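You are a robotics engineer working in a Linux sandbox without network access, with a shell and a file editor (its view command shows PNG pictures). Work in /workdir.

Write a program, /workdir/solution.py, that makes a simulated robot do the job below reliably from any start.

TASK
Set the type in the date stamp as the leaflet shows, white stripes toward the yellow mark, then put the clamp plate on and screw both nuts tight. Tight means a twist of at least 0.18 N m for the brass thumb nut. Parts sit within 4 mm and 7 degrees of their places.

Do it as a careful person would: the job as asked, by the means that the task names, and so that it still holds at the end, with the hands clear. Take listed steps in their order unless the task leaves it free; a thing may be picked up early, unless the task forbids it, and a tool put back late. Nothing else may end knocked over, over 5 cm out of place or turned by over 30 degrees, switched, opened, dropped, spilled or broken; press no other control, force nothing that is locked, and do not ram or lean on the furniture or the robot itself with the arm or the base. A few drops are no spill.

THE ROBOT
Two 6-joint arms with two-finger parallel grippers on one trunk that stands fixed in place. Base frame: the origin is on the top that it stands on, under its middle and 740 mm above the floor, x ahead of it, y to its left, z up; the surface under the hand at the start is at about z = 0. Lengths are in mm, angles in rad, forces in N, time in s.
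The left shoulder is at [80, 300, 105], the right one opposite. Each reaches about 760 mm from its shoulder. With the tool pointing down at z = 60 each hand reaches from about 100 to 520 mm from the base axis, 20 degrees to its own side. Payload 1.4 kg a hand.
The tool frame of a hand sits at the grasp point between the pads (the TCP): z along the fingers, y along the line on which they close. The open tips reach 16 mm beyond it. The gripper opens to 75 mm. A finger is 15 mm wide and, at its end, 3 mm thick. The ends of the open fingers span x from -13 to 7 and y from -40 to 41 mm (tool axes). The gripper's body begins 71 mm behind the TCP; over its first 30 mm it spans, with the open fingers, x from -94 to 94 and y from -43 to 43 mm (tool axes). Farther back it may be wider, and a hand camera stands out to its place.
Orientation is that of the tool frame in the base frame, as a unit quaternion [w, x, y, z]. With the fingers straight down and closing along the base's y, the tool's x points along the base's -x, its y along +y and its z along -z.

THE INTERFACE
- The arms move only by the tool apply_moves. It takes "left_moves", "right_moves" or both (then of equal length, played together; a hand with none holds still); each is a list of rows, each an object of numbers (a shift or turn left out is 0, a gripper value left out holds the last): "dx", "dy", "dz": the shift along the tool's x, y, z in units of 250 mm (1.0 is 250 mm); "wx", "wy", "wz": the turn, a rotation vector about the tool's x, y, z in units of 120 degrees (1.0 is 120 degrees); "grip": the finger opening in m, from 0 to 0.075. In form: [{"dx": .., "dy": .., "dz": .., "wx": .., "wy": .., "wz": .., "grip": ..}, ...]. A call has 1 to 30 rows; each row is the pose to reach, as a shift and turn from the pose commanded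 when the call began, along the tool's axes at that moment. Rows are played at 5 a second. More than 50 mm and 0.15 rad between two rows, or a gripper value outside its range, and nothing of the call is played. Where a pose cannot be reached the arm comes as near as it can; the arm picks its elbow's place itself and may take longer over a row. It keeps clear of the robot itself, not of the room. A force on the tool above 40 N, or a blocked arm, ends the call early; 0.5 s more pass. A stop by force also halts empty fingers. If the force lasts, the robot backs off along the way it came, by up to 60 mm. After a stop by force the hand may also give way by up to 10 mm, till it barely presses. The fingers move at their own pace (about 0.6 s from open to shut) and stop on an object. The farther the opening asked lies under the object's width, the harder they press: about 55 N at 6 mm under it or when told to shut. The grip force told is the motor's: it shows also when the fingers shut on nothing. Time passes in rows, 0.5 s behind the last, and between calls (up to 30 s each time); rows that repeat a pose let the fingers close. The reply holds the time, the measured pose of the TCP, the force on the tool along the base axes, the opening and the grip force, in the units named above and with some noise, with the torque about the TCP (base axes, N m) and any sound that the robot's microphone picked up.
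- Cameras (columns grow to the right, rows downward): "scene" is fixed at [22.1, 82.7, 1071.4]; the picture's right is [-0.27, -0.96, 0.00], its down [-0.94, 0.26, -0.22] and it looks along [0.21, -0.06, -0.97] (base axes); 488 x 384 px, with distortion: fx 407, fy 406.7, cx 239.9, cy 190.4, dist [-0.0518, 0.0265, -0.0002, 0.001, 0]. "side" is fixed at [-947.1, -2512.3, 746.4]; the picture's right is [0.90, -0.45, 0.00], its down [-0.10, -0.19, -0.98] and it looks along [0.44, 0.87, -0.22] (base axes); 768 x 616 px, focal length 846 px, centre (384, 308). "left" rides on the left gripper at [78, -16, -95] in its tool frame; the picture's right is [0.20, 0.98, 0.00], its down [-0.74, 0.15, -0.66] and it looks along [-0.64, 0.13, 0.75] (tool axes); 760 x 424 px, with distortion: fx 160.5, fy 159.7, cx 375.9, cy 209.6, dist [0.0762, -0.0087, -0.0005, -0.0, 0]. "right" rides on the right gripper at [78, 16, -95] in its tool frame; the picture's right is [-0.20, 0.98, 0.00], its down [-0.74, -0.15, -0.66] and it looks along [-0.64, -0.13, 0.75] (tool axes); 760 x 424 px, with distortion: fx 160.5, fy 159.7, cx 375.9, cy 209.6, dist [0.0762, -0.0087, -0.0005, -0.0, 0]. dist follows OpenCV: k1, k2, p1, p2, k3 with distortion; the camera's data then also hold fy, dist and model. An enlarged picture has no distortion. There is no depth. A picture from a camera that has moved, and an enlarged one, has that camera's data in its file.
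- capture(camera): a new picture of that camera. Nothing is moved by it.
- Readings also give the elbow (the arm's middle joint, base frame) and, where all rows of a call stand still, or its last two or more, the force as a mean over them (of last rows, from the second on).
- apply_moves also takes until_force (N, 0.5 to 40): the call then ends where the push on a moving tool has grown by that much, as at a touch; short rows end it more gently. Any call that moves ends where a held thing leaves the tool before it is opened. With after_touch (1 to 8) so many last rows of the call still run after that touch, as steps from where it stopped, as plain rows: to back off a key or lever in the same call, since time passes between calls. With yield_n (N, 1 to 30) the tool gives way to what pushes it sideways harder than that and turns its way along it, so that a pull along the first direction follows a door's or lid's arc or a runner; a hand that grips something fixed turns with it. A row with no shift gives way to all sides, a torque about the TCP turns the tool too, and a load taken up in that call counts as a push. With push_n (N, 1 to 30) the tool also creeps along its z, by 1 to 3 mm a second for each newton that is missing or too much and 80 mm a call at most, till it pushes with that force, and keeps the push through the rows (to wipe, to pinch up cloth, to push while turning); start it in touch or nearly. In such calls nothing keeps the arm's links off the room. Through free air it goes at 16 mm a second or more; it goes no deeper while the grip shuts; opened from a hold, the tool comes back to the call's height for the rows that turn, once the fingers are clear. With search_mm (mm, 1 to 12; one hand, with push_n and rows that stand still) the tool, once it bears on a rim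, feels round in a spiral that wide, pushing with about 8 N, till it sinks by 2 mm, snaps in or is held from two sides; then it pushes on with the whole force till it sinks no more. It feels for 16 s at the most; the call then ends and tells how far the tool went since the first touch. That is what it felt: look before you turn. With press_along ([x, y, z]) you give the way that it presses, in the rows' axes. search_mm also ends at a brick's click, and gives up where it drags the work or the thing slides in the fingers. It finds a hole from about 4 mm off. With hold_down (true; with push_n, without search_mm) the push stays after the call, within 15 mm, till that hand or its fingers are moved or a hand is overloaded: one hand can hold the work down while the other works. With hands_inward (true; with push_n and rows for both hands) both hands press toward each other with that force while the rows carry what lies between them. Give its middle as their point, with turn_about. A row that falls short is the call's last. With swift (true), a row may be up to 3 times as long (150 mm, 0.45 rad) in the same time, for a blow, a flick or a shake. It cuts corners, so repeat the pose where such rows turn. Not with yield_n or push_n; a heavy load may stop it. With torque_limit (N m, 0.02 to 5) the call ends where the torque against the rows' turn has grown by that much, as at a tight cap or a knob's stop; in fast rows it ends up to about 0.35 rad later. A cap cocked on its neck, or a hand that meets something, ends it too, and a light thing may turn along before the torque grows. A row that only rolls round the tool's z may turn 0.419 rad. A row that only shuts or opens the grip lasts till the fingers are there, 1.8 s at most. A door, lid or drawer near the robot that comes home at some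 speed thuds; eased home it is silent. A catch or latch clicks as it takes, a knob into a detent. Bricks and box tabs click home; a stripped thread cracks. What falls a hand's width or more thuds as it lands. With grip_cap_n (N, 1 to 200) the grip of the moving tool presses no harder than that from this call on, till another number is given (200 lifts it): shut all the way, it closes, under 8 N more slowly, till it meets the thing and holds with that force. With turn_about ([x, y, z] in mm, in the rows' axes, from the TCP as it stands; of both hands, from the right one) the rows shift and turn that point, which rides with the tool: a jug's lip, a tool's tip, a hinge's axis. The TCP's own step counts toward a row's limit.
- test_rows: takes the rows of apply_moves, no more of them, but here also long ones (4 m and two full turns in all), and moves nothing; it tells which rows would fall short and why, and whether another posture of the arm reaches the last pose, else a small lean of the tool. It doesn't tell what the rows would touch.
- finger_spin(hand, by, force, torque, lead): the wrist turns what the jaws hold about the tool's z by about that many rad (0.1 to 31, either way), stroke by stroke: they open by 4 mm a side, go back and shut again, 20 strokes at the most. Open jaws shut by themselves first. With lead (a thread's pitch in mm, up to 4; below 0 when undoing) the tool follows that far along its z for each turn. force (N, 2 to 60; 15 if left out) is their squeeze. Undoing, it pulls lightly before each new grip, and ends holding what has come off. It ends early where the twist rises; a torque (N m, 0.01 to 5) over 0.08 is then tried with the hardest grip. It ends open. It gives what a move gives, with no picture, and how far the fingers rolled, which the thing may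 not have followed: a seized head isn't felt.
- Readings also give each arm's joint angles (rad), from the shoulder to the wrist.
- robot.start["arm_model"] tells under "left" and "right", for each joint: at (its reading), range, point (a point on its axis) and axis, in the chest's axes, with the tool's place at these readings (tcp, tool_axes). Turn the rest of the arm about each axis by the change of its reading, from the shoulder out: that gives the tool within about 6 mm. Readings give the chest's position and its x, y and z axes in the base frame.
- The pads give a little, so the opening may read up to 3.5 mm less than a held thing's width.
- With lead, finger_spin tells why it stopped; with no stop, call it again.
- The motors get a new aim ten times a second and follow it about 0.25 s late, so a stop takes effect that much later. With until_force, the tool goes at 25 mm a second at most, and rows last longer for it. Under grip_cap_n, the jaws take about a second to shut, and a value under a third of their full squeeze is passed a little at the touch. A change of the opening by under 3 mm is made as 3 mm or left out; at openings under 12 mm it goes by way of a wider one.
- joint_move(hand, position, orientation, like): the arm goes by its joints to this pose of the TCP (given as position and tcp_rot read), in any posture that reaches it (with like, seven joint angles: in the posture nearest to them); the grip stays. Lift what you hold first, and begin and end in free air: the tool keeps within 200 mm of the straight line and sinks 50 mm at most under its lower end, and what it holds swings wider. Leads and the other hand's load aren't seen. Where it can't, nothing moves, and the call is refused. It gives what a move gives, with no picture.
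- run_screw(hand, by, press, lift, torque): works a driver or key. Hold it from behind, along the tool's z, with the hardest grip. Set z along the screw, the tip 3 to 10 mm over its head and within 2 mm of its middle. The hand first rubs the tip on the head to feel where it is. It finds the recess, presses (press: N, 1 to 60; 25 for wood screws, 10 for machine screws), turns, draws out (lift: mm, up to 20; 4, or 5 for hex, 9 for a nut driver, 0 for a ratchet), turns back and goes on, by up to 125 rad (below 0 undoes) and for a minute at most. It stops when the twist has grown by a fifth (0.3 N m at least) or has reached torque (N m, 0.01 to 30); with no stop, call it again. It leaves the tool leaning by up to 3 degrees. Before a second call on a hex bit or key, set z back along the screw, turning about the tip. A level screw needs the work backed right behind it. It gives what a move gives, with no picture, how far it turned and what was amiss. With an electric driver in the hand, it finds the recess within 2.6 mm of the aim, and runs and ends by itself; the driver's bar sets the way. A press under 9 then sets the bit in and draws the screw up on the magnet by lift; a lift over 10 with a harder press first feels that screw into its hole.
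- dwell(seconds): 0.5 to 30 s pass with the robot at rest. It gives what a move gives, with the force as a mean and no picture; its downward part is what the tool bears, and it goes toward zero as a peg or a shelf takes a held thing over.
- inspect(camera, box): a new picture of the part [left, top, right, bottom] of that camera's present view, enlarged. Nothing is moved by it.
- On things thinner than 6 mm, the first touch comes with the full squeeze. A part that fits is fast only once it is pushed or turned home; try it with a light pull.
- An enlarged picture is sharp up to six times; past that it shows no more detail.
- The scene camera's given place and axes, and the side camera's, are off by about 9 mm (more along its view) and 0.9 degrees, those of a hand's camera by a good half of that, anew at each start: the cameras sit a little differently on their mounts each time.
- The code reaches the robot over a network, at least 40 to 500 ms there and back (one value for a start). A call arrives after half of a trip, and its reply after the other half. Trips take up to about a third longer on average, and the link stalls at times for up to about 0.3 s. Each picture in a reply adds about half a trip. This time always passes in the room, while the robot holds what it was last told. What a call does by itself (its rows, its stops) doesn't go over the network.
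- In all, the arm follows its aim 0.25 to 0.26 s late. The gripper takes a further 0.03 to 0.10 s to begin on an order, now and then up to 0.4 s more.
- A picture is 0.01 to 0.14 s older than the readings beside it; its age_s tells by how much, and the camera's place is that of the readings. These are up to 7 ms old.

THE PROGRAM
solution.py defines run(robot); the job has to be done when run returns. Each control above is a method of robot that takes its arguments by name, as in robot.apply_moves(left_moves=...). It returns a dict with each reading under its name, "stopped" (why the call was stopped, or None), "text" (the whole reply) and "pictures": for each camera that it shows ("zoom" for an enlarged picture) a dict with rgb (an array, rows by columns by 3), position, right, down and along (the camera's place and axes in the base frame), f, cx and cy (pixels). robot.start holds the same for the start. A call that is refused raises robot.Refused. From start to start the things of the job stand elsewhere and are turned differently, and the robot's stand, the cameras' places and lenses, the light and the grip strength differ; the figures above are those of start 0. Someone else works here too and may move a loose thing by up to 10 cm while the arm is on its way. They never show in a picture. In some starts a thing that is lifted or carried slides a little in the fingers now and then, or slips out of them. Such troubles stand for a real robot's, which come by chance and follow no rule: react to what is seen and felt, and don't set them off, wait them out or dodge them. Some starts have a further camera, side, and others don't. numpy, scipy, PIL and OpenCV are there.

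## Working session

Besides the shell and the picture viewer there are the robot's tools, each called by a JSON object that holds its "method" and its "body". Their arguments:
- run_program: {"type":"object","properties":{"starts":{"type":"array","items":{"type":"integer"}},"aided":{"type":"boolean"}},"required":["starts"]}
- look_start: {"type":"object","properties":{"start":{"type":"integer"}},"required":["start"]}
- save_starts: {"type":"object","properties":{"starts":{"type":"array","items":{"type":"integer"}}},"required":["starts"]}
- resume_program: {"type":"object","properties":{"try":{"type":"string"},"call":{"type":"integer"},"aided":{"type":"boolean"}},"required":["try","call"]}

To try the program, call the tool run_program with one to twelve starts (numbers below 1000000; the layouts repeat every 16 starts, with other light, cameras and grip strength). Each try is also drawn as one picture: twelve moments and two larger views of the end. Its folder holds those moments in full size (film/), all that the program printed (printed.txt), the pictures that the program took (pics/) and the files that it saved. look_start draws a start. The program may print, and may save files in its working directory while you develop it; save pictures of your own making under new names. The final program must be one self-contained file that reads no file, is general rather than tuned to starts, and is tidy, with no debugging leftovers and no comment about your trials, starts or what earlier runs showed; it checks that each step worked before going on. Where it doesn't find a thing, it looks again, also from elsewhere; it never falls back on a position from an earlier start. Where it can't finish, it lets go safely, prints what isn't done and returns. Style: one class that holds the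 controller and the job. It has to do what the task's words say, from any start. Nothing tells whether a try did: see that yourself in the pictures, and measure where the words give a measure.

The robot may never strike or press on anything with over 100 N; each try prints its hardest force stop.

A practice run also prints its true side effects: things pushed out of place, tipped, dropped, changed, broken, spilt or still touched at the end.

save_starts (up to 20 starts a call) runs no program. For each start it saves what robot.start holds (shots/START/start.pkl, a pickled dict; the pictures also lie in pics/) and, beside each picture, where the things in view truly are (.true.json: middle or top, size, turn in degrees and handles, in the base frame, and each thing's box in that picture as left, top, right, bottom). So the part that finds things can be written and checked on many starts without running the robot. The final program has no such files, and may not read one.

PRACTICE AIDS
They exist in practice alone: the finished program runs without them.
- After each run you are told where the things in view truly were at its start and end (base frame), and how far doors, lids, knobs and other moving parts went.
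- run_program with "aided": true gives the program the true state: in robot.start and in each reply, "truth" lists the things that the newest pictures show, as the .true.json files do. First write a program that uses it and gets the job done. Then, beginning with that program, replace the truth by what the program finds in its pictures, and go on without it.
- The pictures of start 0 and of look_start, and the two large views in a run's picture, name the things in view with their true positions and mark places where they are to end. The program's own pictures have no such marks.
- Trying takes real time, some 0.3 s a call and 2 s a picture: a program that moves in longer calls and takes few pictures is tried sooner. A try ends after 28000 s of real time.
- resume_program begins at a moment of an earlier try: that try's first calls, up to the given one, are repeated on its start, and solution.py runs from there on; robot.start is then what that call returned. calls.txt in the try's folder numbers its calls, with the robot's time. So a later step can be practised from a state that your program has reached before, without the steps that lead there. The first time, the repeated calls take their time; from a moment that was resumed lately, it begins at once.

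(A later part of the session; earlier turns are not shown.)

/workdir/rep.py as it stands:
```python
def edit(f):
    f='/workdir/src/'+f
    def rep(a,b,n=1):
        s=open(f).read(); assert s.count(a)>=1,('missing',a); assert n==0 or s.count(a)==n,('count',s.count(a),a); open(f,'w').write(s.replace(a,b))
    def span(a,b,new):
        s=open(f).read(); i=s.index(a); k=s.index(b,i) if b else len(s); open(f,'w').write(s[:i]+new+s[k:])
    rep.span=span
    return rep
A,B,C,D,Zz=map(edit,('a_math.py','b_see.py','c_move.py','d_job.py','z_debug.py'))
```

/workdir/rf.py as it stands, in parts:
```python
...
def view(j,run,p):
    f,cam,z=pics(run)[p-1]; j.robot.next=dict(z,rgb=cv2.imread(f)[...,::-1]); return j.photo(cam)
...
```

```bash
cd /workdir; cat src/d_job.py | sed -n 1,420p
```

```text
    # --------------------------------------------------------------------------- surveying

    def missing(self):
        return [part for part in self.parts if not part.known]

    def search(self):
        """Look for the missing parts from above and from the hands, moving the arms in between."""
        swings = [(), (0, 0), (1.1, -0.5), (-0.5, 1.1)]
        for attempt in range(32):
            if attempt < len(swings) or attempt % 4 == 0:
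                scatter = self.random.uniform(-0.8, 1.3, 2)
                for arm, swing in zip(self.arms, swings[attempt] if attempt < 4 else scatter):
                    self.park(arm, swing)
                names = ["scene"] + [arm.name for arm in self.arms] * (attempt > 1)
            else:
                names = [self.roam(self.arms[attempt % 2])]
            for name in names:
                self.discover(name)
                if not self.missing():
                    return
        raise LookupError("not found: " + ", ".join(part.name for part in self.missing()))

    def roam(self, arm):
        """Point a hand's camera at some stretch of the table; gives the camera's name."""
        spots = self.random.uniform((0, -350, 0), (550, 350, 0), (12, 3))
        probes = [Record(parent=None, local=pose(spot), shape=self.nuts[0].shape)
                  for spot in spots + arm.base[:3, 3] * (1, 1, 0)]
        try:
            self.travel(arm, self.viewpoint([arm], probes, np.ones(len(probes))).posture)
        except RuntimeError:
            self.recover(arm)
        return arm.name

    def unread(self, parts):
        """The parts of which it isn't known yet which way their mark faces."""
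        return [part for part in parts
                if part.shape.mark and part.facing < (2 if part is self.holder else 1)]

    def visit(self, arms, parts, gap=None, count=4):
        """Look at some parts from the side with a hand's camera, the unread ones above all.

        With a gap, the camera is checked on the fingertips first; tells whether those showed.
        """
        unread = self.unread(parts)
        weights = np.array([1 if part in unread else 0.25 for part in parts])
        stand = self.viewpoint(arms, parts, weights)
        self.travel(stand.arm, stand.posture, gap)
        checked = gap is not None and self.find_fingertips(stand.arm)
        if gap is not None:
            self.register(stand.arm.name)
        chosen = [part for k, part in enumerate(stand.parts) if part in unread or k < count]
        for part in sorted(chosen, key=lambda part: part.shape.radius > 50):
            self.look(stand.arm.name, part)
        return checked

    def calibrate(self, arm):
        """Learn how a hand's camera sits and how its joints read, from a few looks round."""
        gaps = [75, 20]
        for _ in range(5):
            if gaps and self.visit([arm], self.loose(), gaps[0]):
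                gaps.pop(0)
        self.park(arm)

    def survey(self):
        """Find everything, and learn the errors of cameras and joints from several views."""
        if self.find_leaflet(self.photo("scene")) < 0.68:
            for arm in self.arms:
                self.regain(arm)
                self.follow(arm, [FOLDED - 0.8 * arm.side * np.eye(6)[0]])
            self.find_leaflet(self.photo("scene"))
        self.map_room()
        self.search()
        self.map_room()
        for arm in self.arms:
            self.calibrate(arm)
        self.map_room()

    def locate(self, part):
        """Make sure that it is known where all parts are, and how this one and the holder face."""
        for attempt in range(7):
            if self.missing():
                self.search()
            unread = self.unread([part, self.holder])
            if not unread:
                return
            self.visit(self.arms, self.unread(self.loose()) if attempt == 0 else unread, count=0)
            if attempt % 3 == 2:
                for lost in self.unread([part, self.holder]):
                    lost.known = False
        raise RuntimeError(f"can't tell which way the {unread[0].name} faces")

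    # --------------------------------------------------------------------------- handling

    def approach(self, part, grasp, gap):
        """Bring the open hand to where it stands back from a part, and follow the part by sight."""
        arm, back = grasp.arm, pose(-42 * Z)
        for _ in range(3):
            self.travel(arm, self.reach(arm, self.where(part) @ grasp.tool @ back), gap)
            offset = between(self.where(arm), self.sight(arm, part) @ grasp.tool @ back)
            if norm(offset[3:]) > 0.5 or norm(offset[:3]) > 25:
                raise RuntimeError(f"the {part.name} has been moved")
            if norm(offset[:2]) < 6 and norm(offset[3:]) < 0.1:
                break

    def sight(self, arm, part):
        """A part's pose after one more look at it."""
        if not self.look(arm.name, part):
            part.known = False
            raise RuntimeError(f"the {part.name} isn't where it was")
        if self.unread([part]):
            raise RuntimeError(f"the {part.name} has been moved")
        return self.where(part)

    def pick(self, part, grasp):
        """Take a part with the planned grasp and lift it."""
        arm, target = grasp.arm, self.where(part) @ grasp.tool
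        part.failures.append((arm.name, target))
        goal = self.reach(arm, target)
        gaps = grasp.width + np.array([16, 12, 8])
        rooms = [self.clearance(arm, goal, gap, [part], alone=True) for gap in gaps]
        gap = gaps[np.argmax(np.minimum(rooms, min(max(rooms), 1) - 1e-3))]
        if self.where(self.partner(arm))[2, 3] < 130:
            self.park(self.partner(arm))
        self.make_way(arm, [goal])
        self.approach(part, grasp, gap)
        self.glide(arm, self.where(part) @ grasp.tool @ pose(-27 * Z), pace=8)
        target = self.sight(arm, part) @ grasp.tool
        if norm(between(self.where(arm), target)[:2]) > 12:
            raise RuntimeError(f"the {part.name} has been moved")
        if self.clearance(arm, self.reach(arm, target), gap - 2, [part]) < -2:
            raise RuntimeError(f"there is no room to take the {part.name}")
        self.settle(arm, target @ pose(-26 * Z), (gap - grasp.width) / 6)
        self.glide(arm, target @ pose(-9 * Z), pace=14)
        self.glide(arm, target, pace=5)
        self.settle(arm, target, 2.5)
        self.grip(arm, 0)
        if not -4.5 < arm.gap - grasp.width < 2.5:
            self.grip(arm, gap)
            self.loosen(part, (4, 4, 0, 0, 0, 0.2))
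            part.upset = True
            raise RuntimeError(f"the {part.name} wasn't gripped as planned")
        self.take_hold(arm, part)
        self.glide(arm, pose(6 * Z) @ target @ pose(-2 * Z), pace=5, free=False)
        self.glide(arm, pose(4 * Z) @ target @ pose(-38 * Z), pace=16)
        self.check_hold(arm)
        part.failures.pop()

    def take_hold(self, arm, part):
        """The pads centre what they grip and turn it square to the closing line."""
        local = inv(self.where(arm)) @ self.where(part)
        closing = local[1, :3]
        axis = unit(closing * (1, 1, 0)) if part in self.nuts else np.rint(closing)
        centre = carry(local, [part.shape.centre])[0] * (1, 0, 1)
        squaring = pose(centre, np.cross(local[:3, :3] @ axis, Y)) @ pose(-local[:3, 3])
        place = self.where(arm) @ squaring @ local @ pose(-part.shape.centre)
        self.attach(part, arm, place, (1.5, 0.5, 1.5, 0.01, 0.03, 0.01))
        arm.held, arm.width, arm.doubts = part, arm.gap, 0

    def check_hold(self, arm):
        """See how the part sits in the fingers now: it may have slid."""
        part = arm.held
        if arm.gap > arm.width - 4:
            view = self.close_up(arm.name, part)
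            for slide in (0.5, 4):
                self.loosen(part, slide * np.array([1, 0.1, 1, 0.003, 0.03, 0.003]))
                if self.track(part, view):
                    arm.doubts = 0
                    return
        arm.doubts += 1
        raise RuntimeError(f"the {part.name} isn't in the fingers as it should be")

    def release(self, arm, parent, place, deviations, gap):
        self.attach(arm.held, parent, place, deviations)
        arm.held = None
        self.grip(arm, gap)

    def set_down(self, arm, place, check=True):
        """Put the held part on the table."""
        part = arm.held
        part.failures.append((arm.name, place @ inv(part.local)))
        self.travel(arm, self.reach(arm, pose(4 * Z) @ place @ inv(part.local) @ pose(-38 * Z)))
        if check:
            self.check_hold(arm)
        target = place @ inv(part.local)
        self.glide(arm, pose(3 * Z) @ target @ pose(-5 * Z), pace=14)
        self.glide(arm, pose(-0.7 * Z) @ target, pace=4, free=False)
        self.release(arm, None, place, (2, 2, 0.4, 0.004, 0.004, 0.04), arm.width + 13)
        self.glide(arm, target @ pose(-42 * Z), pace=14)
        part.failures.pop()

    def lay_aside(self, arm):
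        """Put the held part on a free stretch of the table, upright or else as it is held."""
        part = arm.held
        tilted = self.where(part).copy()
        tilted[:3, 3] = 0
        tilted[2, 3] = part.shape.rounding - carry(tilted, part.shape.corners)[:, 2].min()
        for rest in (SAME, tilted, pose(12 * Z) @ tilted):
            places = self.relay_places(part, [rest])
            hold = Record(tool=inv(part.local), width=arm.gap)
            costs, twins = self.grasp_costs(arm, part, places, [hold])
            if np.isfinite(costs).any():
                best = costs.argmin()
                self.set_down(arm, places[best] @ part.shape.twins[twins[best, 0]], check=False)
                self.lose(part)
                return
        raise RuntimeError(f"there is no place to put the {part.name} down")

    def lose(self, part):
        """Note that a part has to be searched for, and may have tumbled."""
        part.known, part.parent, part.upset = False, None, True
        if part is self.plate:
            part.shape = plate_shape()

    @staticmethod
    def shoving_tools(part, place, way):
        """Costs and poses for shut fingers that move a part this way, from behind or by its top."""
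        corners = carry(place, part.shape.corners)
        centre = carry(place, [part.shape.centre])[0]
        behind = centre * (1, 1, 0) + way * (((corners - centre) @ way).min() - 5)
        options = []
        for lean in np.radians([0, 25, -25, 40, -40, 50, -50, 56, -56, 61, -61]):
            height = 3 + 10 * np.cos(lean) + 3 * abs(np.sin(lean))
            options.append((lean ** 2, pose(behind + height * Z, np.arctan2(way[1], way[0]) * Z)
                            @ pose(turn=(np.pi + lean) * X) @ pose((-5, 0, -6))))
        top = pose(centre * (1, 1, 2) - 4 * Z)    # the last resort: it may slip or topple
        for spin, lean in itertools.product(spins(12), np.radians([0, -25])):
            options.append((6 + lean ** 2, top @ spin @ DOWN @ pose(turn=lean * Y) @ pose(-16 * Z)))
        return map(np.array, zip(*options))

    def shoves(self, part, place):
        """The shoves that the arms can give a part at this place."""
        for shift in np.vstack([ring(distance, 0, 32) for distance in (40, 70, 100)]):
            points = carry(place, part.shape.point[::4]) + np.outer((0.3, 0.65, 1), shift)[:, None]
            if self.room(points, np.zeros(points.shape[1]), [part]).min() < 2:
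                continue
            costs, tools = self.shoving_tools(part, place, unit(shift))
            stroke = shift + 6 * unit(shift)    # the fingers begin a little behind the part
            stages = [tools @ pose(-42 * Z), *(pose(k * stroke) @ tools for k in (0, 0.5, 1))]
            for arm in self.arms:
                postures = arm_joints(arm.base, np.array(stages))
                fit = self.leeway(arm, postures).min(0) > 0.05
                if fit.any():
                    room = self.clearance(arm, postures[:, fit], 0, [part], alone=True)
                    fit[fit] = room.min(0) > 1.5
                if fit.any():
                    best = np.where(fit, costs, np.inf).argmin()
                    yield Record(cost=1 + costs[best] + norm(shift) / 200, arm=arm,
                                 tool=tools[best], shift=shift, stroke=stroke)

    def plan_shove(self, part):
        """The first of the shoves that bring a part to where it can be gripped."""
        def promise(end):
            return end.cost + max(self.remoteness(end.place[:3, 3]) - 620, 0) / 30

        ends, best = [Record(cost=0, place=self.where(part), first=None)], Record(cost=np.inf)
        for _ in range(12):
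            start = min(ends, key=promise)
            for shove in self.shoves(part, start.place):
                end = Record(cost=start.cost + shove.cost, place=pose(shove.shift) @ start.place,
                             first=start.first or shove)
                ends.append(end)
                if end.cost < best.cost:    # best if it also does where the shove falls short
                    places = np.array([end.place, pose(-14 * unit(shove.shift)) @ end.place])
                    full, short = np.min([self.grasp_costs(arm, part, places, part.shape.grasps)[0]
                                          for arm in self.arms], (0, 2))
                    cost = end.cost + full + 3 * (short == np.inf)
                    if cost < best.cost:
                        best = Record(cost=cost, first=end.first)
            ends = [end for end in ends if promise(end) + 2.5 < best.cost
                    and norm((end.place - start.place)[:3, 3]) > 30]
            if not ends:
                break
        if best.cost == np.inf:
            raise RuntimeError(f"no way to handle the {part.name} was found")
        return best.first

    def shove(self, part):
        """Where no grasp is to be had, move a part over the table to a better place."""
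        shove, place = self.plan_shove(part), self.where(part)
        arm = shove.arm
        self.make_way(arm, [self.reach(arm, pose(shove.stroke) @ shove.tool)])
        self.travel(arm, self.reach(arm, shove.tool @ pose(-42 * Z)), 0)
        tool = pose((self.sight(arm, part) - place)[:3, 3]) @ shove.tool
        self.settle(arm, tool @ pose(-36 * Z), 1.5)
        self.glide(arm, tool @ pose(-12 * Z), pace=8)
        self.glide(arm, tool, pace=4, free=False)
        part.known = False
        self.glide(arm, pose(shove.stroke) @ tool, pace=5, free=False)
        self.rise(arm, 50)

    # ------------------------------------------------------------------------- assembling

    def look_at_holder(self, arm, insist=True):
        seen = self.follow_holder(arm.name, 0.3) or self.follow_holder(arm.name, 2)
        if insist and not seen:
            self.holder.known = False
            raise RuntimeError("the holder isn't where it was")
        return seen

    def miss(self, part, seat):
        """How a part lies off its seat: shift and turn along the holder's axes."""
        offset = between(self.where(self.holder) @ seat, self.where(part))
        return np.r_[seat[:3, :3] @ offset[:3], seat[:3, :3] @ offset[3:]]

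    def over(self, arm, seat, x=0, y=0, z=0, yaw=0):
        """The tool's pose with the held part that far off its seat, along the holder's axes."""
        place = self.where(self.holder) @ pose((x, y, z)) @ seat @ pose(turn=yaw * Z)
        return place @ inv(arm.held.local)

    def hover(self, arm, seat, offsets):
        """Bring the held part to the first of these offsets from a seat where the holder shows."""
        offsets = np.array([*offsets, (0, 0, 42)])
        postures = [arm_joints(arm.base, self.over(arm, seat, *offset)) for offset in offsets]
        usable = [k for k, posture in enumerate(postures) if self.leeway(arm, posture) > 0.015
                  and self.clearance(arm, posture, arm.gap, alone=True) > -2]
        for k in usable:
            self.travel(arm, postures[k])
            if self.look_at_holder(arm, insist=k == usable[-1]):
                self.check_hold(arm)
                return offsets[k]
        raise RuntimeError(f"there is no room to bring the {arm.held.name} over its place")

    def lower(self, arm, seat, heights, sweeps):
        """Lower the held part by stages, rubbing it to and fro where it rests on an edge."""
        for height in heights:
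            self.glide(arm, self.over(arm, seat, z=height), pace=3, free=False)
            for sweep in [*sweeps, None]:
                miss = self.miss(arm.held, seat)
                if miss[2] < max(height, 0) + 2.2:
                    break
                if sweep is None:
                    return False
                if norm(miss[:2]) > 1.5:
                    self.glide(arm, self.over(arm, seat, *(miss[:3] + 3 * Z)), pace=3, free=False)
                    self.settle(arm, self.over(arm, seat, z=miss[2] + 3))
                x, y, yaw = np.array(sweep) * np.copysign(1, -miss[[0, 1, 5]] @ sweep)
                tools = [self.over(arm, seat, k * x, k * y, height, k * yaw) for k in (0, 1, -1, 0)]
                self.follow(arm, self.reach(arm, np.array(tools)), pace=1.5, free=False)
        return True

    def leave_on_holder(self, arm, seat, gap):
        """Let the held part go in its seat, and look how it sits there."""
        part = arm.held
        play = ((1, 0.5, 1, 0.02, 0.02, 0.02) if part in self.blocks
                else (0.6, 0.6, 0.4, 0.002, 0.002, 0.005))
        self.release(arm, self.holder, self.where(self.holder) @ seat, play, gap)
        self.rise(arm, 40)
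        self.look_at_holder(arm)
        if part is not self.plate:
            self.look(arm.name, part)

    def insert_block(self, arm, seat):
        """Bring a block down beside its neighbour, move it up to it, and lower it into the slot."""
        outward = 7 * np.sign(seat[0, 3] - self.blocks[0].places[0][0, 3])
        depth = HOLDER_TOP - SLOT_FLOOR
        self.hover(arm, seat, [(outward, 0, 44), (outward, 0, 38)])
        self.glide(arm, self.over(arm, seat, x=outward, z=26), pace=8)
        if self.miss(arm.held, seat)[2] < 30:
            self.glide(arm, self.over(arm, seat, z=depth + 3), pace=4)
            self.look_at_holder(arm)
            self.settle(arm, self.over(arm, seat, z=depth + 3))
            self.lower(arm, seat, (depth - 5.5, -1), [(0, 5, 0), (4, 0, 0), (0, 7, 0.04)])
            if self.miss(arm.held, seat)[2] < depth - 4:    # a finger may rest on the neighbour
                self.leave_on_holder(arm, seat, arm.width + 10)
                return
        raise RuntimeError(f"the {arm.held.name} doesn't go into its slot")

    def fit_plate(self, arm, seat):
        """The plate hides the holder, so it comes in from the side that leaves the camera a view."""
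        aside = arm.side * np.sign((seat @ inv(arm.held.local))[1, 1])
        offset = self.hover(arm, seat, [(0, y * aside, 44) for y in (40, -50, 60, -65, 25, -35)])
        self.glide(arm, self.over(arm, seat, y=offset[1] / 5, z=33), pace=8)
        self.look(arm.name, self.holder)
        self.glide(arm, self.over(arm, seat, z=29), pace=3)
        self.settle(arm, self.over(arm, seat, z=29), 0.5)
        sweeps = [(5, 0, 0), (0, 4, 0), (0, 0, 0.025), (9, 0, 0), (0, 7, 0), (13, 0, 0)]
        if not self.lower(arm, seat, (18, 11, -1), sweeps):
            raise RuntimeError("the clamp plate doesn't go down over the type and the studs")
        self.plate.shape = plate_shape(seated=True)
        self.leave_on_holder(arm, seat, 72)

    def stud_costs(self, shift):
        """With the holder shifted: the cost of getting at both studs, and of each hold on it."""
        holder, nut = self.holder, self.nuts[0]
        start = holder.local
        holder.local = pose(shift) @ start
        seats = holder.local @ np.array(nut.places)
        studs = [self.grasp_costs(arm, nut, seats, nut.shape.grasps, seating=True)[0]
                 for arm in self.arms]
        holds = [self.grasp_costs(arm, holder, holder.local[None], holder.shape.grasps)[0][0]
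                 for arm in self.arms]
        foot = carry(holder.local, holder.shape.point * (1, 1, 0.25))
        room = self.room(foot, np.zeros(len(foot)), [holder, self.plate, *self.blocks])
        holder.local = start
        return np.min(studs, (0, 2)).sum(), np.array(holds) + 0.1 * max(15 - room, 0) * any(shift)

    def shift_holder(self):
        """Slide the holder a little way if a stud stands where no hand gets at it from above."""
        holder, self.shift_due = self.holder, False
        shifts = np.vstack([np.zeros(3), ring(22, 0, 12), ring(34, 0, 12)])
        studs, holds = map(np.array, zip(*map(self.stud_costs, shifts)))
        costs = (studs + norm(shifts, axis=1) / 200)[:, None, None] + holds + holds[0]
        if not costs.min() < studs[0] - 0.5:
            return
        best, side, choice = np.unravel_index(costs.argmin(), costs.shape)
        shift, arm, tool = shifts[best], self.arms[side], holder.shape.grasps[choice].tool
        self.make_way(arm, [self.reach(arm, pose(shift) @ holder.local @ tool)])
        self.travel(arm, self.reach(arm, holder.local @ tool @ pose(-42 * Z)), 75)
        self.look_at_holder(arm)
        self.settle(arm, holder.local @ tool @ pose(-36 * Z), 1)
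        self.glide(arm, holder.local @ tool, pace=5)
        self.grip(arm, 0)
        start, gripped = holder.local, self.where(arm)
        self.loosen(holder, (2, 2, 0, 0, 0, 0.03))
        for lead in np.arange(4, norm(shift) + 40, 4):    # the hand takes some of the weight
            aim = pose(lead * unit(shift) + min(lead, 7) * Z) @ gripped
            self.follow(arm, [self.reach(arm, aim)], free=False)
            gone = (self.where(arm) - gripped)[:3, 3] * (1, 1, 0)
            holder.local = pose(gone) @ start
```

```bash
cd /workdir; cat src/d_job.py | sed -n 420,700p
```

```text
            holder.local = pose(gone) @ start
            if (gone - shift) @ unit(shift) > -2:
                break
        self.follow(arm, [self.posture(arm)], free=False)
        self.grip(arm, 75)
        self.rise(arm, 42)
        self.look_at_holder(arm)

    def widest_stroke(self, arms, place, grasps):
        """An arm, and its tool's poses on a nut at this place, that turn the nut far in one go."""
        best = Record(merit=0)
        spare = [self.holder, self.plate, *self.nuts]
        places = np.array([place, pose(36 * Z) @ place])
        for arm, grasp in itertools.product(arms, grasps):
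            tools = inv(spins(TURN_STEPS)) @ grasp
            postures = arm_joints(arm.base, places[:, None] @ tools)
            free = self.leeway(arm, postures) > 0.07
            if free.any():
                room = self.clearance(arm, postures[free], 38, spare, loaded=False, alone=True)
                free[free] = room > 1
            lengths = [np.argmin(np.roll(free[0], -first)) for first in range(TURN_STEPS)] * free[1]
            first = np.argmax(lengths)
            merit = lengths[first] * grasp[2, 2] ** 8
            if merit > best.merit:
                best = Record(merit=merit, arm=arm, tools=np.roll(tools, -first, 0)[:lengths[first]])
        if best.merit == 0 or len(best.tools) < 5:
            raise RuntimeError("there is no room to turn a nut")
        self.make_way(best.arm, arm_joints(best.arm.base, place @ best.tools[::5]))
        return best.arm, best.tools

    def turn_nut(self, arm, nut, tools, press):
        """One stroke with a light push, in small steps once the nut bears; tells if it is tight."""
        place = self.where(nut) if nut.parent is self.holder else self.where(arm) @ inv(tools[0])
        depths = press + THREAD_PITCH * np.arange(len(tools)) / TURN_STEPS
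        sinking = np.array([pose(-depth * Z) for depth in depths])
        postures = self.subdivide(arm, self.reach(arm, sinking @ place @ tools), 50, 0.045)
        done = 0
        for _ in postures:
            careful = nut.small_steps > 0
            last = min(done + (1 if careful else 42), len(postures) - 1)
            if last == done:
                break
            way = postures[last:done:-3][::-1]
            if self.follow(arm, way, free=False, torque_limit=1 if careful else 0.25):
                gain = arm.twist - np.median(nut.idle_twists)
                if gain > NUT_TWIST:
                    return True
                done, nut.small_steps = last, 8 if gain > 0.15 else nut.small_steps - 1
                if nut.small_steps < 0:
                    nut.idle_twists.append(arm.twist)
            elif careful:
                raise RuntimeError(f"the {arm.name} arm was stopped while turning {nut.name}")
            else:
                done, nut.small_steps = norm(postures - self.posture(arm), axis=1).argmin(), 8
        return False

    def start_nut(self, arm, seat):
        """Set a nut on its stud and give it a first turn; a light pull shows whether it took."""
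        nut = arm.held
        place = self.where(self.holder) @ pose(THREAD_LENGTH * Z) @ seat
        tools = self.widest_stroke([arm], place, [inv(nut.local)])[1]
        seat = seat @ tools[0] @ nut.local
        stud = Record(name="stud", parent=self.holder, local=pose(seat[:3, 3] * (1, 1, 0)),
                      state=None, known=True, shape=stud_shape())
        back = -(seat @ inv(nut.local))[:3, 2]
        offset = self.hover(arm, seat, [44 * back])
        self.loosen(self.holder, (1, 1, 0, 0, 0, 0))
        if not self.look(arm.name, stud):
            raise RuntimeError("the stud isn't where it should be")
        self.glide(arm, self.over(arm, seat, *0.8 * offset), pace=6)
        self.look(arm.name, stud)
        self.glide(arm, self.over(arm, seat, z=13), pace=4)
        self.settle(arm, self.over(arm, seat, z=13), 0.5)
        sweeps = [(0, 4, 0), (4, 0, 0), (0, 7, 0), (7, 0, 0)]
        sunk = self.lower(arm, seat, [THREAD_LENGTH - 1], sweeps)
        nut.idle_twists, nut.small_steps, nut.unseen = [0.1], 0, 0
        try:
            self.turn_nut(arm, nut, tools[:TURN_STEPS // 2 + 1], 1.5)
        except RuntimeError as trouble:
            if not sunk:
                raise
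            print(f"The first turn ended early: {trouble}.")
        low = self.where(arm)
        self.rise(arm, 6)
        if self.where(arm)[2, 3] > low[2, 3] + 3.5:
            raise RuntimeError(f"{nut.name} didn't take the thread")
        self.glide(arm, low, pace=3, free=False)
        self.leave_on_holder(arm, pose((THREAD_LENGTH - 0.5) * Z) @ seat, 38)

    def look_at_nut(self, arm, nut):
        self.loosen(self.holder, (0.7, 0.7, 0, 0, 0, 0.007))
        self.loosen(nut, (0, 0, 0.4, 0, 0, 0))
        nut.unseen = 0 if self.look(arm.name, nut) else nut.unseen + 1
        if nut.unseen > 2:
            self.lose(nut)
        if nut.unseen:
            raise RuntimeError(f"{nut.name} isn't seen on its stud")

    def tighten(self, nut):
        """Turn a nut down stroke by stroke until it bears on the plate with the twist asked."""
        arm, tools = self.widest_stroke(self.arms, self.where(nut),
                                        [pose(Z) @ grasp.tool for grasp in nut.shape.grasps])
        self.travel(arm, self.reach(arm, pose(36 * Z) @ self.where(nut) @ tools[0]), 38)
        self.look_at_holder(arm)
        self.look_at_nut(arm, nut)
        self.glide(arm, self.where(nut) @ tools[0], pace=6)
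        for _ in range(8 * TURN_STEPS // (len(tools) - 1)):
            self.grip(arm, 0)
            if not 22 < arm.gap < 28:
                raise RuntimeError(f"{nut.name} wasn't gripped as planned")
            tight = self.turn_nut(arm, nut, tools, 0.5)
            self.grip(arm, 38)
            self.regain(arm)
            on_nut = inv(self.where(nut)) @ self.where(arm)
            done = np.argmin([norm(between(on_nut, tool)[3:]) for tool in tools])
            nut.local = pose(-THREAD_PITCH * done / TURN_STEPS * Z) @ nut.local
            if tight:
                break
            self.follow(arm, self.reach(arm, self.where(nut) @ tools[done::-1]))
            self.look_at_nut(arm, nut)
        self.rise(arm, 36)
        self.look_at_holder(arm)
        self.look_at_nut(arm, nut)
        if not tight or nut.local[2, 3] > HOLDER_TOP + PLATE_THICKNESS + 2.5:
            raise RuntimeError(f"{nut.name} doesn't come down tight on the plate")
        nut.tight = True

    # ---------------------------------------------------------------------------- the job

    def done(self, part):
        """Whether a part was last seen in its place; a nut also has to be tight."""
        if part in self.nuts:
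            return part.tight
        if not part.known or part.parent is not self.holder:
            return False
        misses = [self.miss(part, part.places[0] @ twin) for twin in part.shape.twins]
        return any(norm(miss[:3]) < 3.3 and norm(miss[3:]) < 0.1 for miss in misses)

    def recover(self, arm):
        """After a mishap: get clear, and find out whether the hand still holds its part."""
        if arm.held is not None and abs(arm.gap - arm.width) > 4:
            self.lose(arm.held)
            arm.held = None
        if arm.held is None and 3 < arm.gap < 66 and self.where(arm)[2, 3] < 85:
            self.grip(arm, arm.gap + 6)
        if self.where(arm)[2, 3] < 85:
            self.rise(arm, 90 - self.where(arm)[2, 3])
        self.regain(arm)

    def advance(self, part):
        """Take the next step that brings a part toward its seat."""
        if part in self.nuts and part.parent is self.holder:
            self.tighten(part)
            return
        self.locate(part)
        if part in self.nuts and self.shift_due:
            self.shift_holder()
        move, arm = self.plan(part), part.parent
        if arm not in self.arms:
            if move is None:
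                self.shove(part)
            else:
                self.pick(part, move)
        elif move is None or arm.doubts > 1:
            self.lay_aside(arm)
        elif not move.seated:
            self.set_down(arm, move.place)
        else:
            part.failures.append((arm.name, self.over(arm, move.place)))
            if part in self.blocks:
                self.insert_block(arm, move.place)
            elif part is self.plate:
                self.fit_plate(arm, move.place)
            else:
                self.start_nut(arm, move.place)

    def install(self, part):
        """Bring a part to its seat on the holder, beginning anew after a mishap."""
        troubles = 0
        for _ in range(24):
            try:
                if troubles:
                    for arm in self.arms:
                        self.recover(arm)
                if self.done(part):
                    return
                self.advance(part)
            except RuntimeError as trouble:
                print(f"Trouble: {trouble}.")
                troubles += 1
                if troubles > 8:
                    break
        raise RuntimeError(f"the {part.name} isn't in its place")

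    def check_type(self):
        """Look the rows over, from up to three sides; a block that isn't there is missing."""
        verdicts = {block.name: None for block in self.blocks}
        for _ in range(3):
            unseen = [block for block in self.blocks if not verdicts[block.name]]
            if not unseen:
                return
            stand = self.viewpoint(self.arms, unseen, np.ones(len(unseen)))
            self.travel(stand.arm, stand.posture)
            if self.follow_holder(stand.arm.name, 0.3):
                view = self.close_up(stand.arm.name, self.holder)
                for block in unseen:
                    verdict = self.fills(block, view)
                    if verdict is not None:
                        verdicts[block.name] = verdict
        for block in self.blocks:
            if verdicts[block.name] is False:
                self.lose(block)

    def set_type(self):
        """Set all blocks, and see that each still stands before the plate covers them."""
        for _ in range(3):
            for block in self.blocks:
                self.install(block)
            try:
                self.check_type()
            except RuntimeError as trouble:
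                print(f"Trouble: {trouble}.")
                for arm in self.arms:
                    self.recover(arm)
            if all(self.done(block) for block in self.blocks):
                return
        raise RuntimeError("the type doesn't stay in its place")

    def withdraw(self, arm):
        """Put down what the hand still holds, and fold the arm away."""
        for _ in range(4):
            try:
                self.recover(arm)
                if arm.held is not None:
                    self.lay_aside(arm)
                self.park(arm)
                return
            except RuntimeError as trouble:
                print(f"Trouble: {trouble}.")
        print(f"The {arm.name} arm isn't folded away.")

    def run(self):
        """Do the job in the leaflet's order; whatever happens, end with the hands clear."""
        try:
            self.survey()
            self.set_type()
            for part in (self.plate, *self.nuts):
                self.install(part)
        except (RuntimeError, LookupError) as trouble:
            print(f"Giving up: {trouble}.")
        for arm in self.arms:
            self.withdraw(arm)
        undone = ", ".join(part.name for part in self.parts[1:] if not self.done(part))
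        print(f"Not done: {undone}." if undone else "The type is set and both nuts are tight.")


def run(robot):
    DateStampJob(robot).run()
```

```bash
cd /workdir; cat dry.py dryall.sh; cat src/z_debug.py
```

```text
from off import *
from scipy.spatial.transform import Rotation
J=load('abcd')
class Kin:
    class Refused(Exception): pass
    def __init__(s,start): s.start=start; s.r={k:v for k,v in start.items() if k!='pictures'}; s.r['text']=''; s.r['stopped']=None; s.t=0; s.cmd={}
    def put(s,h,M):
        s.cmd[h]=M; s.r[h+'_position']=M[:3,3]; s.r[h+'_tcp_rot']=np.roll(Rotation.from_matrix(M[:3,:3]).as_quat(),1)
    def joint_move(s,hand,position,orientation,like):
        M=J.pose(position); M[:3,:3]=Rotation.from_quat(np.roll(orientation,-1)).as_matrix(); s.put(hand,M); s.t+=1; return s.r
    def apply_moves(s,left_moves=None,right_moves=None,**k):
        h='left' if left_moves else 'right'; rows=left_moves or right_moves; M0=s.cmd[h]; last=M0
        for r in rows:
            M=J.moved(M0,np.array([r[a] for a in('dx','dy','dz','wx','wy','wz')])*np.repeat([250,np.radians(120)],3)); d=J.between(last,M); last=M
            assert np.linalg.norm(d[:3])<50 and np.linalg.norm(d[3:])<.15,d
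            if 'grip' in r: s.r[h+'_finger_gap']=r['grip']*1000 or s.width
        s.put(h,M); s.t+=.7+.2*len(rows); return s.r
def make(i):
    s=pickle.load(open(f'shots/{i}/start.pkl','rb')); R=Kin(s); j=J.DateStampJob(R); tr=truth(i); nuts=iter(j.nuts)
    for a in j.arms: a.lag*=0
    for t in tr:
        M=J.pose(t['centre'][:2]+[0],np.radians(t['yaw'])*J.Z); n=t['name']
        if 'leaflet' in n: j.leaflet=J.Record(score=1,seen=np.linalg.inv(j.where(j.cameras['scene']))@M); continue
        p=next(nuts) if 'nut' in n else j.holder if 'holder' in n else [p for p in j.parts if p.name==n][0]
        j.attach(p,None,M,[1]*6); p.facing=2
    for p in j.parts:
        if not p.known: print('  (not in truth)',p.name); j.attach(p,None,J.pose((300,100,0)),[1]*6); p.facing=2
    j.map_room(); j.look=j.follow_holder=j.fills=lambda *a:True; j.settle=lambda *a:None; j.check_hold=lambda a:None; j.close_up=lambda *a:None
    tn=j.turn_nut; gl=j.glide
    def turn(arm,nut,tools,press): tn(arm,nut,tools,press); j.moves.append('%s%d/%d'%(arm.name[0],len(tools),np.degrees(np.arccos(-tools[0][2,2].clip(-1,1))))); nut.local[2,3]=38 if nut.parent is j.holder else nut.local[2,3]; j.pull=nut.parent is not j.holder; R.width=26; return True
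    ri=j.rise
    def rise(arm,h):
        if h>6: ri(arm,h)
    j.turn_nut=turn; j.rise=rise
    dr=j.shove
    def drag(p):
        tips=[]; g=j.glide
        def gl2(a,t,*x,**k): tips.append((a,t)); g(a,t,*x,**k)
        j.glide=gl2
        try: dr(p)
        finally: j.glide=g
        d=(tips[-1][1]-tips[-2][1])[:3,3]*(1,1,0); side=abs(tips[-1][1][:3,0]@J.unit(d)-1)<1e-4 and tips[-1][1][2,3]<22; d=d-5*J.unit(d)*side; p.local=J.pose(d)@p.local; p.known=True; j.moves.append(('PUSH' if side else 'DRAG')+':%s%d %s'%(tips[0][0].name[0],np.degrees(np.arccos(-tips[0][1][2,2])),d.round()))
    j.shove=drag
    pick=j.pick; j.moves=[]
    def pk(part,g): R.width=g.width; j.moves.append(part.name.replace(' block','')[0:7].replace(' ','')+':'+g.arm.name[0]+'%d'%np.degrees(np.arccos(-(j.where(part)@g.tool)[2,2].clip(-1,1)))); pick(part,g)
    j.pick=pk; return j,R
def why(j,a,tool,gap,spare=()):
    q=J.arm_joints(a.base,tool); lw=j.leeway(a,q)
    if lw<-0.5: return 'unreachable'
    c,r=j.spheres(a,q,gap); c,r=c[:-2],r[:-2]; out=[]
    obs=dict(j.fixtures); obs.update({"body%d"%k:b for k,b in enumerate(j.body)})
    for p in j.parts:
        if p not in spare:
            for k,s in enumerate(p.shape.solids): obs[p.name+str(k)]=(s@np.linalg.inv(j.where(p)),2)
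    obs['floor']=(np.array([[0,0,1,0.]]),0)
    for n,(pl,m) in obs.items():
        d=(np.c_[c,np.ones(len(c))]@pl.T).max(1)-m-r
        if d.min()<3: out.append('%s %.1f (sphere %d)'%(str(n),d.min(),d.argmin()))
    return 'leeway %.2f'%lw,out
if __name__=='__main__':
  for i in map(int,sys.argv[1:]) if sys.argv[1:] else range(16):
    t0=time.time(); j,R=make(i)
    try:
        for a in j.arms: j.park(a)
        for a in j.arms*2: st=j.viewpoint([a],j.loose(),np.ones(len(j.loose()))); j.travel(a,st.posture,75); j.park(a)
        j.survey=lambda:None; j.run()
    except RuntimeError as e: print('FAIL',e)
    print(i,'sim %.0f cpu %.0f'%(R.t,time.time()-t0),len(j.moves),' '.join(j.moves),flush=True)
(python3 dry.py 0 1 2 3 4 5 6 7 > d1.txt 2>&1 &  python3 dry.py 8 9 10 11 12 13 14 15 > d2.txt 2>&1; wait); cat d1.txt d2.txt | uniq -c | cut -c5-330


# ======================= DEBUG TAIL (not part of the final program) =======================
import pickle as _pk, time as _time, os as _os, traceback as _tb
np.set_printoptions(precision=2, suppress=True, linewidth=200)
_TR = []


class _Rec:
    def __init__(s, robot):
        s._r, s.start, s.Refused, s.log, s.t = robot, robot.start, robot.Refused, [], 0

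    def __getattr__(s, name):
        def f(**kw):
            try:
                r = getattr(s._r, name)(**kw)
            except s._r.Refused as e:
                s.log.append((name, kw, {'refused': str(e)})); _say('REFUSED', name, e); raise
            s.log.append((name, kw, {k: (v if k != 'pictures' else {n: {a: b for a, b in p.items() if a != 'rgb'} for n, p in v.items()}) for k, v in r.items()}))
            s.t = r.get('t', s.t)
            extra = [l for l in r['text'].split('\n') if not l.startswith(('left_', 'right_', 'chest', 't:', 'left joints', 'right joints', 'stops so far')) and 'of its own' not in l]
            if extra or r['stopped']: _say('  REPLY', name, extra)
            return r
        return f


def _say(*a):
    r = _STATE.get('rec')
    line = ('%4d p%-3d %6.1f ' % (len(r.log), sum(e[0] == 'inspect' for e in r.log), r.t) if r else '') + ' '.join(str(x) for x in a)
    with open('trace.txt', 'a') as f: f.write(line + '\n')


_STATE = {}


def _p6(M):
    return np.r_[M[:3, 3], np.degrees(Rotation.from_matrix(M[:3, :3]).as_rotvec())].round(1)


def _instrument():
    C = DateStampJob
    def wrap(name, after=None, before=None):
        orig = getattr(C, name)
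        def f(self, *a, **k):
            if before: before(self, *a, **k)
            r = orig(self, *a, **k)
            if after: after(self, r, *a, **k)
            return r
        setattr(C, name, f)
    def after_fit(self, fit, part, view, expected, spread):
        n = sum(e[0] == 'inspect' for e in self.robot.log)
        if fit is None:
            _say('    fit', part.name, view.name, None); return
        d = between(expected, fit.seen)
        _say('    fit', part.name, view.name, 'sup %.2f share %.2f surp %.1f' % (fit.support, fit.share, fit.surprise), np.r_[d[:3], np.degrees(d[3:])].round(1))
        _STATE.setdefault('fits', []).append((n, part.name, fit.outline.pixel.astype(np.float32), self.convincing(fit)))
    wrap('fit', after_fit)
    wrap('identify', lambda s, r, v, b, c: _say('   identify', c, b.spot.round(), r and r.name, r and _p6(s.where(r)), r and r.facing))
    wrap('look', lambda s, r, n, p: _say('   look', n, p.name, r, _p6(p.local), 'facing', getattr(p, 'facing', 0)))
    wrap('plan', lambda s, r, p: _say(' plan', p.name, r and ({'seated': r.seated, 'place': _p6(r.place)} if hasattr(r, 'place') else (r.arm.name, _p6(r.tool), r.width))))
    wrap('follow', lambda s, r, arm, ps, *a, **k: _say('    follow', arm.name, _p6(s.where(arm))[:3], 'err', (s.where(arm) - arm_frames(arm.base, ps[-1])[-1])[:3, 3].round(1), 'mrad', (1e3 * (s.posture(arm) - ps[-1])).round(), arm.rising, 'gap', arm.gap, 'F', s.robot.log[-1][2].get(arm.name + '_contact_force'), 'M', arm.twist))
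    wrap('settle', lambda s, r, arm, t, *a, **k: _say('    settle', arm.name, between(s.where(arm), t)[:3].round(1), np.degrees(between(s.where(arm), t)[3:]).round(1), 'lag', (1e3 * (arm.reading - arm.command)).round()))
    wrap('turn_nut', lambda s, r, arm, nut, t, p: _say('   TURN', r, len(t), 'twist', arm.twist, nut.idle_twists[-3:], 'z', nut.local[2, 3].round(1)))
    wrap('register', lambda s, r, n: _say('   register', n, [np.degrees(a.offset).round(1) for a in s.arms if a.name == n], (s.cameras[n].local - s.cameras[n].parent.mount)[:3, 3].round(1)))
    wrap('fills', lambda s, r, b, v: _say('   fills', b.name, r))
    wrap('follow_holder', lambda s, r, n, sh: _say('   holder', n, r, _p6(s.holder.local)))
    wrap('grip', lambda s, r, arm, g: _say('    grip', arm.name, g, arm.gap))
    wrap('miss', lambda s, r, p, seat: norm(r[3:]) < 0.2 and _say('   miss', p.name, np.r_[r[:3], np.degrees(r[3:])].round(2)))
    wrap('check_hold', lambda s, r, arm: _say('   hold', _p6(inv(arm.held.local))))
    wrap('find_leaflet', lambda s, r, v: _say(' leaflet', r, _p6(s.where(s.cameras['scene']) @ s.leaflet.seen)))
    for name in [n for n in ('search', 'visit', 'pick', 'set_down', 'insert_block', 'recover', 'park', 'discover', 'fit_plate', 'start_nut', 'tighten', 'shove', 'set_type', 'lay_aside', 'roam', 'shift_holder') if hasattr(C, n)]:
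        wrap(name, before=lambda s, *a, _n=name, **k: _say(' >', _n, *[getattr(x, 'name', x) for x in a if isinstance(x, (str, float, int)) or hasattr(x, 'name')]))
    def checkpoint(self, part):
        n = len(self.robot.log) + _STATE.get('base', 0)
        _say('INSTALL', part.name, 'call', n, 'offsets', [np.degrees(a.offset).round(1) for a in self.arms])
        _pk.dump({k: v for k, v in vars(self).items() if k != 'robot'}, open('ck_%d.pkl' % n, 'wb'))
    wrap('install', before=checkpoint)


def _ck(job):
    _pk.dump({k: v for k, v in vars(job).items() if k != 'robot'}, open('ck_%d.pkl' % (len(job.robot.log) + _STATE.get('base', 0)), 'wb'))


def run(robot):
    global print
    import builtins
    def print(*a):
        _say('PRINT', *a); builtins.print(*a)
    rec = _STATE['rec'] = _Rec(robot)
    _instrument()
    t0 = _time.time()
    try:
        if _RESUME:
            ck = min(_RESUME, key=lambda f: sum(norm(np.subtract(a.angles, robot.start[a.name + '_joint angles'])) for a in _pk.load(open(f, 'rb'))['arms']))
            job = DateStampJob.__new__(DateStampJob); vars(job).update(_pk.load(open(ck, 'rb'))); job.robot = rec
            _STATE['base'] = int(ck.split('_')[-1].split('.')[0]); _STATE['ck'] = ck; _say('RESUMED', ck)
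            vars(job).setdefault('shift_due', True)
            for n in job.nuts: vars(n).setdefault('tight', any(n is t for t in vars(job).get('tight', [])))
            for p in job.parts:
                p.shape = (block_shape(p.shape.colour, BLOCK_LENGTHS[p.name.split()[1]]) if 'block' in p.name else nut_shape() if 'nut' in p.name else plate_shape(p.parent is job.holder) if 'plate' in p.name else holder_shape())
            fresh = _Rec(robot); fresh.start = _pk.load(open('/workdir/shots/0/start.pkl', 'rb'))
            for p, q in zip(job.parts, DateStampJob(fresh).parts): p.places = q.places
            DateStampJob.survey = lambda s: None
        else:
            job = DateStampJob(rec)
        _HOOK(job)
    except Exception:
        _say(_tb.format_exc()); print(_tb.format_exc()[-600:])
    finally:
        _say('END', [(p.name, p.known, getattr(p.parent, 'name', None), _p6(job.where(p))) for p in job.parts])
        _pk.dump((rec.log, _STATE.get('fits')), open('log.pkl', 'wb'))
        builtins.print('sim %.0f s, wall %.0f s, %d calls' % (rec.t, _time.time() - t0, len(rec.log)))
```

```bash
cd /workdir; python3 - <<'E'
from rep import *
D('''"""The plate hides the holder, so it comes in from the side that leaves the camera a view."""''','''"""The plate hides the holder, so it comes in from a side that leaves the camera a view."""''')
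D('''                best = Record(merit=merit, arm=arm, tools=np.roll(tools, -first, 0)[:lengths[first]])
''','''                stroke = np.roll(tools, -first, 0)[:lengths[first]]
                best = Record(merit=merit, arm=arm, tools=stroke)
''')
E
awk 'length>100 {print FILENAME": "FNR": "length}' src/[a-d]*.py; time bash dryall.sh
```

```text
  1 The type is set and both nuts are tight.
  1 0 sim 393 cpu 14 17 redday:r24 redday:r0 redmon:l0 redyea:r11 redyea:r0 redwor:l0 blueda:r0 bluemo:r0 blueye:l0 bluewo:r0 clampp:r0 nut1:r0 r27/0 r36/0 nut2:r0 r27/0 r35/0
  1 The type is set and both nuts are tight.
  1 1 sim 365 cpu 11 16 redday:r0 redmon:l0 redyea:r0 redwor:r12 blueda:l0 bluemo:r0 blueye:r0 bluewo:r0 bluewo:r0 clampp:l0 nut1:l0 l27/0 l29/0 nut2:r0 r27/0 r35/0
  1 The type is set and both nuts are tight.
  1 2 sim 354 cpu 10 16 redday:l0 redmon:l0 redyea:l0 redwor:l0 blueda:l42 blueda:l0 bluemo:l0 blueye:l11 bluewo:l0 clampp:l0 nut1:l0 l27/0 l35/0 nut2:l0 l27/0 l35/0
  1 The type is set and both nuts are tight.
  1 3 sim 454 cpu 31 21 redday:l0 redmon:r24 redmon:l0 redyea:l24 redyea:l0 redwor:r42 redwor:l0 blueda:l0 bluemo:r12 bluemo:l0 PUSH:r50 [-14.  70.   0.] blueye:l42 blueye:l0 bluewo:l12 clampp:r20 nut1:r0 r27/0 l35/0 nut2:l0 l27/0 l36/0
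  1 Trouble: there is no room to take the red year block.
  1 The type is set and both nuts are tight.
  1 4 sim 375 cpu 16 17 redday:l0 redmon:l12 redyea:l0 redyea:l11 redwor:l24 redwor:l0 blueda:l0 bluemo:l11 blueye:l0 bluewo:l11 clampp:l0 nut1:l0 l27/0 l36/0 nut2:l0 l27/0 l35/0
  1 The type is set and both nuts are tight.
  1 5 sim 419 cpu 22 18 redday:r0 redmon:l0 redyea:r11 redwor:l0 redwor:l0 blueda:l11 bluemo:r0 blueye:r24 blueye:r0 bluewo:r0 clampp:r0 nut1:l0 l27/0 l36/0 nut2:r34 nut2:r0 r24/0 l29/0
  1 The type is set and both nuts are tight.
  1 6 sim 385 cpu 13 16 redday:l0 redmon:l0 redyea:l24 redyea:l0 redwor:l0 blueda:l0 bluemo:l0 blueye:l0 bluewo:l11 clampp:l0 nut1:l0 l27/0 l35/0 nut2:l0 l27/0 l35/0
  1 The type is set and both nuts are tight.
  1 7 sim 454 cpu 23 21 redday:r0 redmon:l24 redyea:l24 redwor:r42 redwor:r0 blueda:l11 bluemo:r12 bluemo:r11 blueye:l42 blueye:r11 bluewo:r0 clampp:r0 PUSH:l60 [-39. -93.   0.] PUSH:r55 [-14. -70.   0.] nut1:r42 nut1:r0 r27/0 l35/0 nut2:r24 r18/23 r18/24
  1 The type is set and both nuts are tight.
  1 8 sim 434 cpu 17 19 redday:r11 redday:l0 redmon:l0 redyea:l0 redyea:l0 redwor:l0 blueda:l11 bluemo:l0 blueye:l24 blueye:l0 bluewo:l0 bluewo:l0 clampp:l0 nut1:l0 l27/0 l35/0 nut2:l0 l13/0 l31/18
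  1 The type is set and both nuts are tight.
  1 9 sim 397 cpu 13 18 redday:l12 redmon:l24 redmon:l0 redyea:r0 redyea:l0 redwor:l0 blueda:l0 bluemo:l11 blueye:l42 blueye:l0 bluewo:l0 clampp:l0 nut1:l0 l27/0 l35/0 nut2:l0 l13/0 l31/18
  1 The type is set and both nuts are tight.
  1 10 sim 345 cpu 13 16 redday:l0 redmon:l0 redyea:l0 redwor:l11 blueda:l24 blueda:l0 bluemo:l0 blueye:l11 bluewo:l0 clampp:l0 nut1:l0 l27/0 l35/0 nut2:l0 l27/0 l36/0
  1 The type is set and both nuts are tight.
  1 11 sim 403 cpu 20 18 redday:r42 redday:l0 redmon:l0 redyea:r11 redyea:l0 redwor:l0 blueda:l0 bluemo:l0 blueye:l0 bluewo:r0 bluewo:l0 clampp:l0 nut1:l0 l27/0 l35/0 nut2:l0 l27/0 l35/0
  1 The type is set and both nuts are tight.
  1 12 sim 360 cpu 12 15 redday:r11 redmon:r0 redyea:r0 redwor:r0 blueda:l0 bluemo:l0 blueye:l0 bluewo:r0 clampp:l0 nut1:l12 l14/11 l15/11 nut2:r0 r27/0 r36/0
  1 The type is set and both nuts are tight.
  1 13 sim 381 cpu 13 16 redday:l0 redmon:l0 redmon:l0 redyea:l0 redwor:l0 blueda:l0 bluemo:l0 blueye:l0 bluewo:l0 clampp:l0 nut1:l0 l27/0 l35/0 nut2:l11 l27/12 l36/0
  1 The type is set and both nuts are tight.
  1 14 sim 420 cpu 21 18 redday:l24 redday:l0 redmon:l0 redyea:l0 redwor:l12 blueda:l42 blueda:l0 bluemo:r11 bluemo:l0 blueye:l0 bluewo:l0 clampp:l0 nut1:l24 l27/24 l35/0 nut2:l0 l27/0 l35/0
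  1 The type is set and both nuts are tight.
  1 15 sim 365 cpu 8 16 redday:l0 redmon:l0 redyea:l0 redwor:l0 blueda:l0 bluemo:l0 blueye:l42 blueye:l0 bluewo:l11 clampp:l0 nut1:l0 l27/0 l36/0 nut2:l0 l27/0 l35/0
real	2m20.784s
user	4m25.829s
sys	0m5.866s
```

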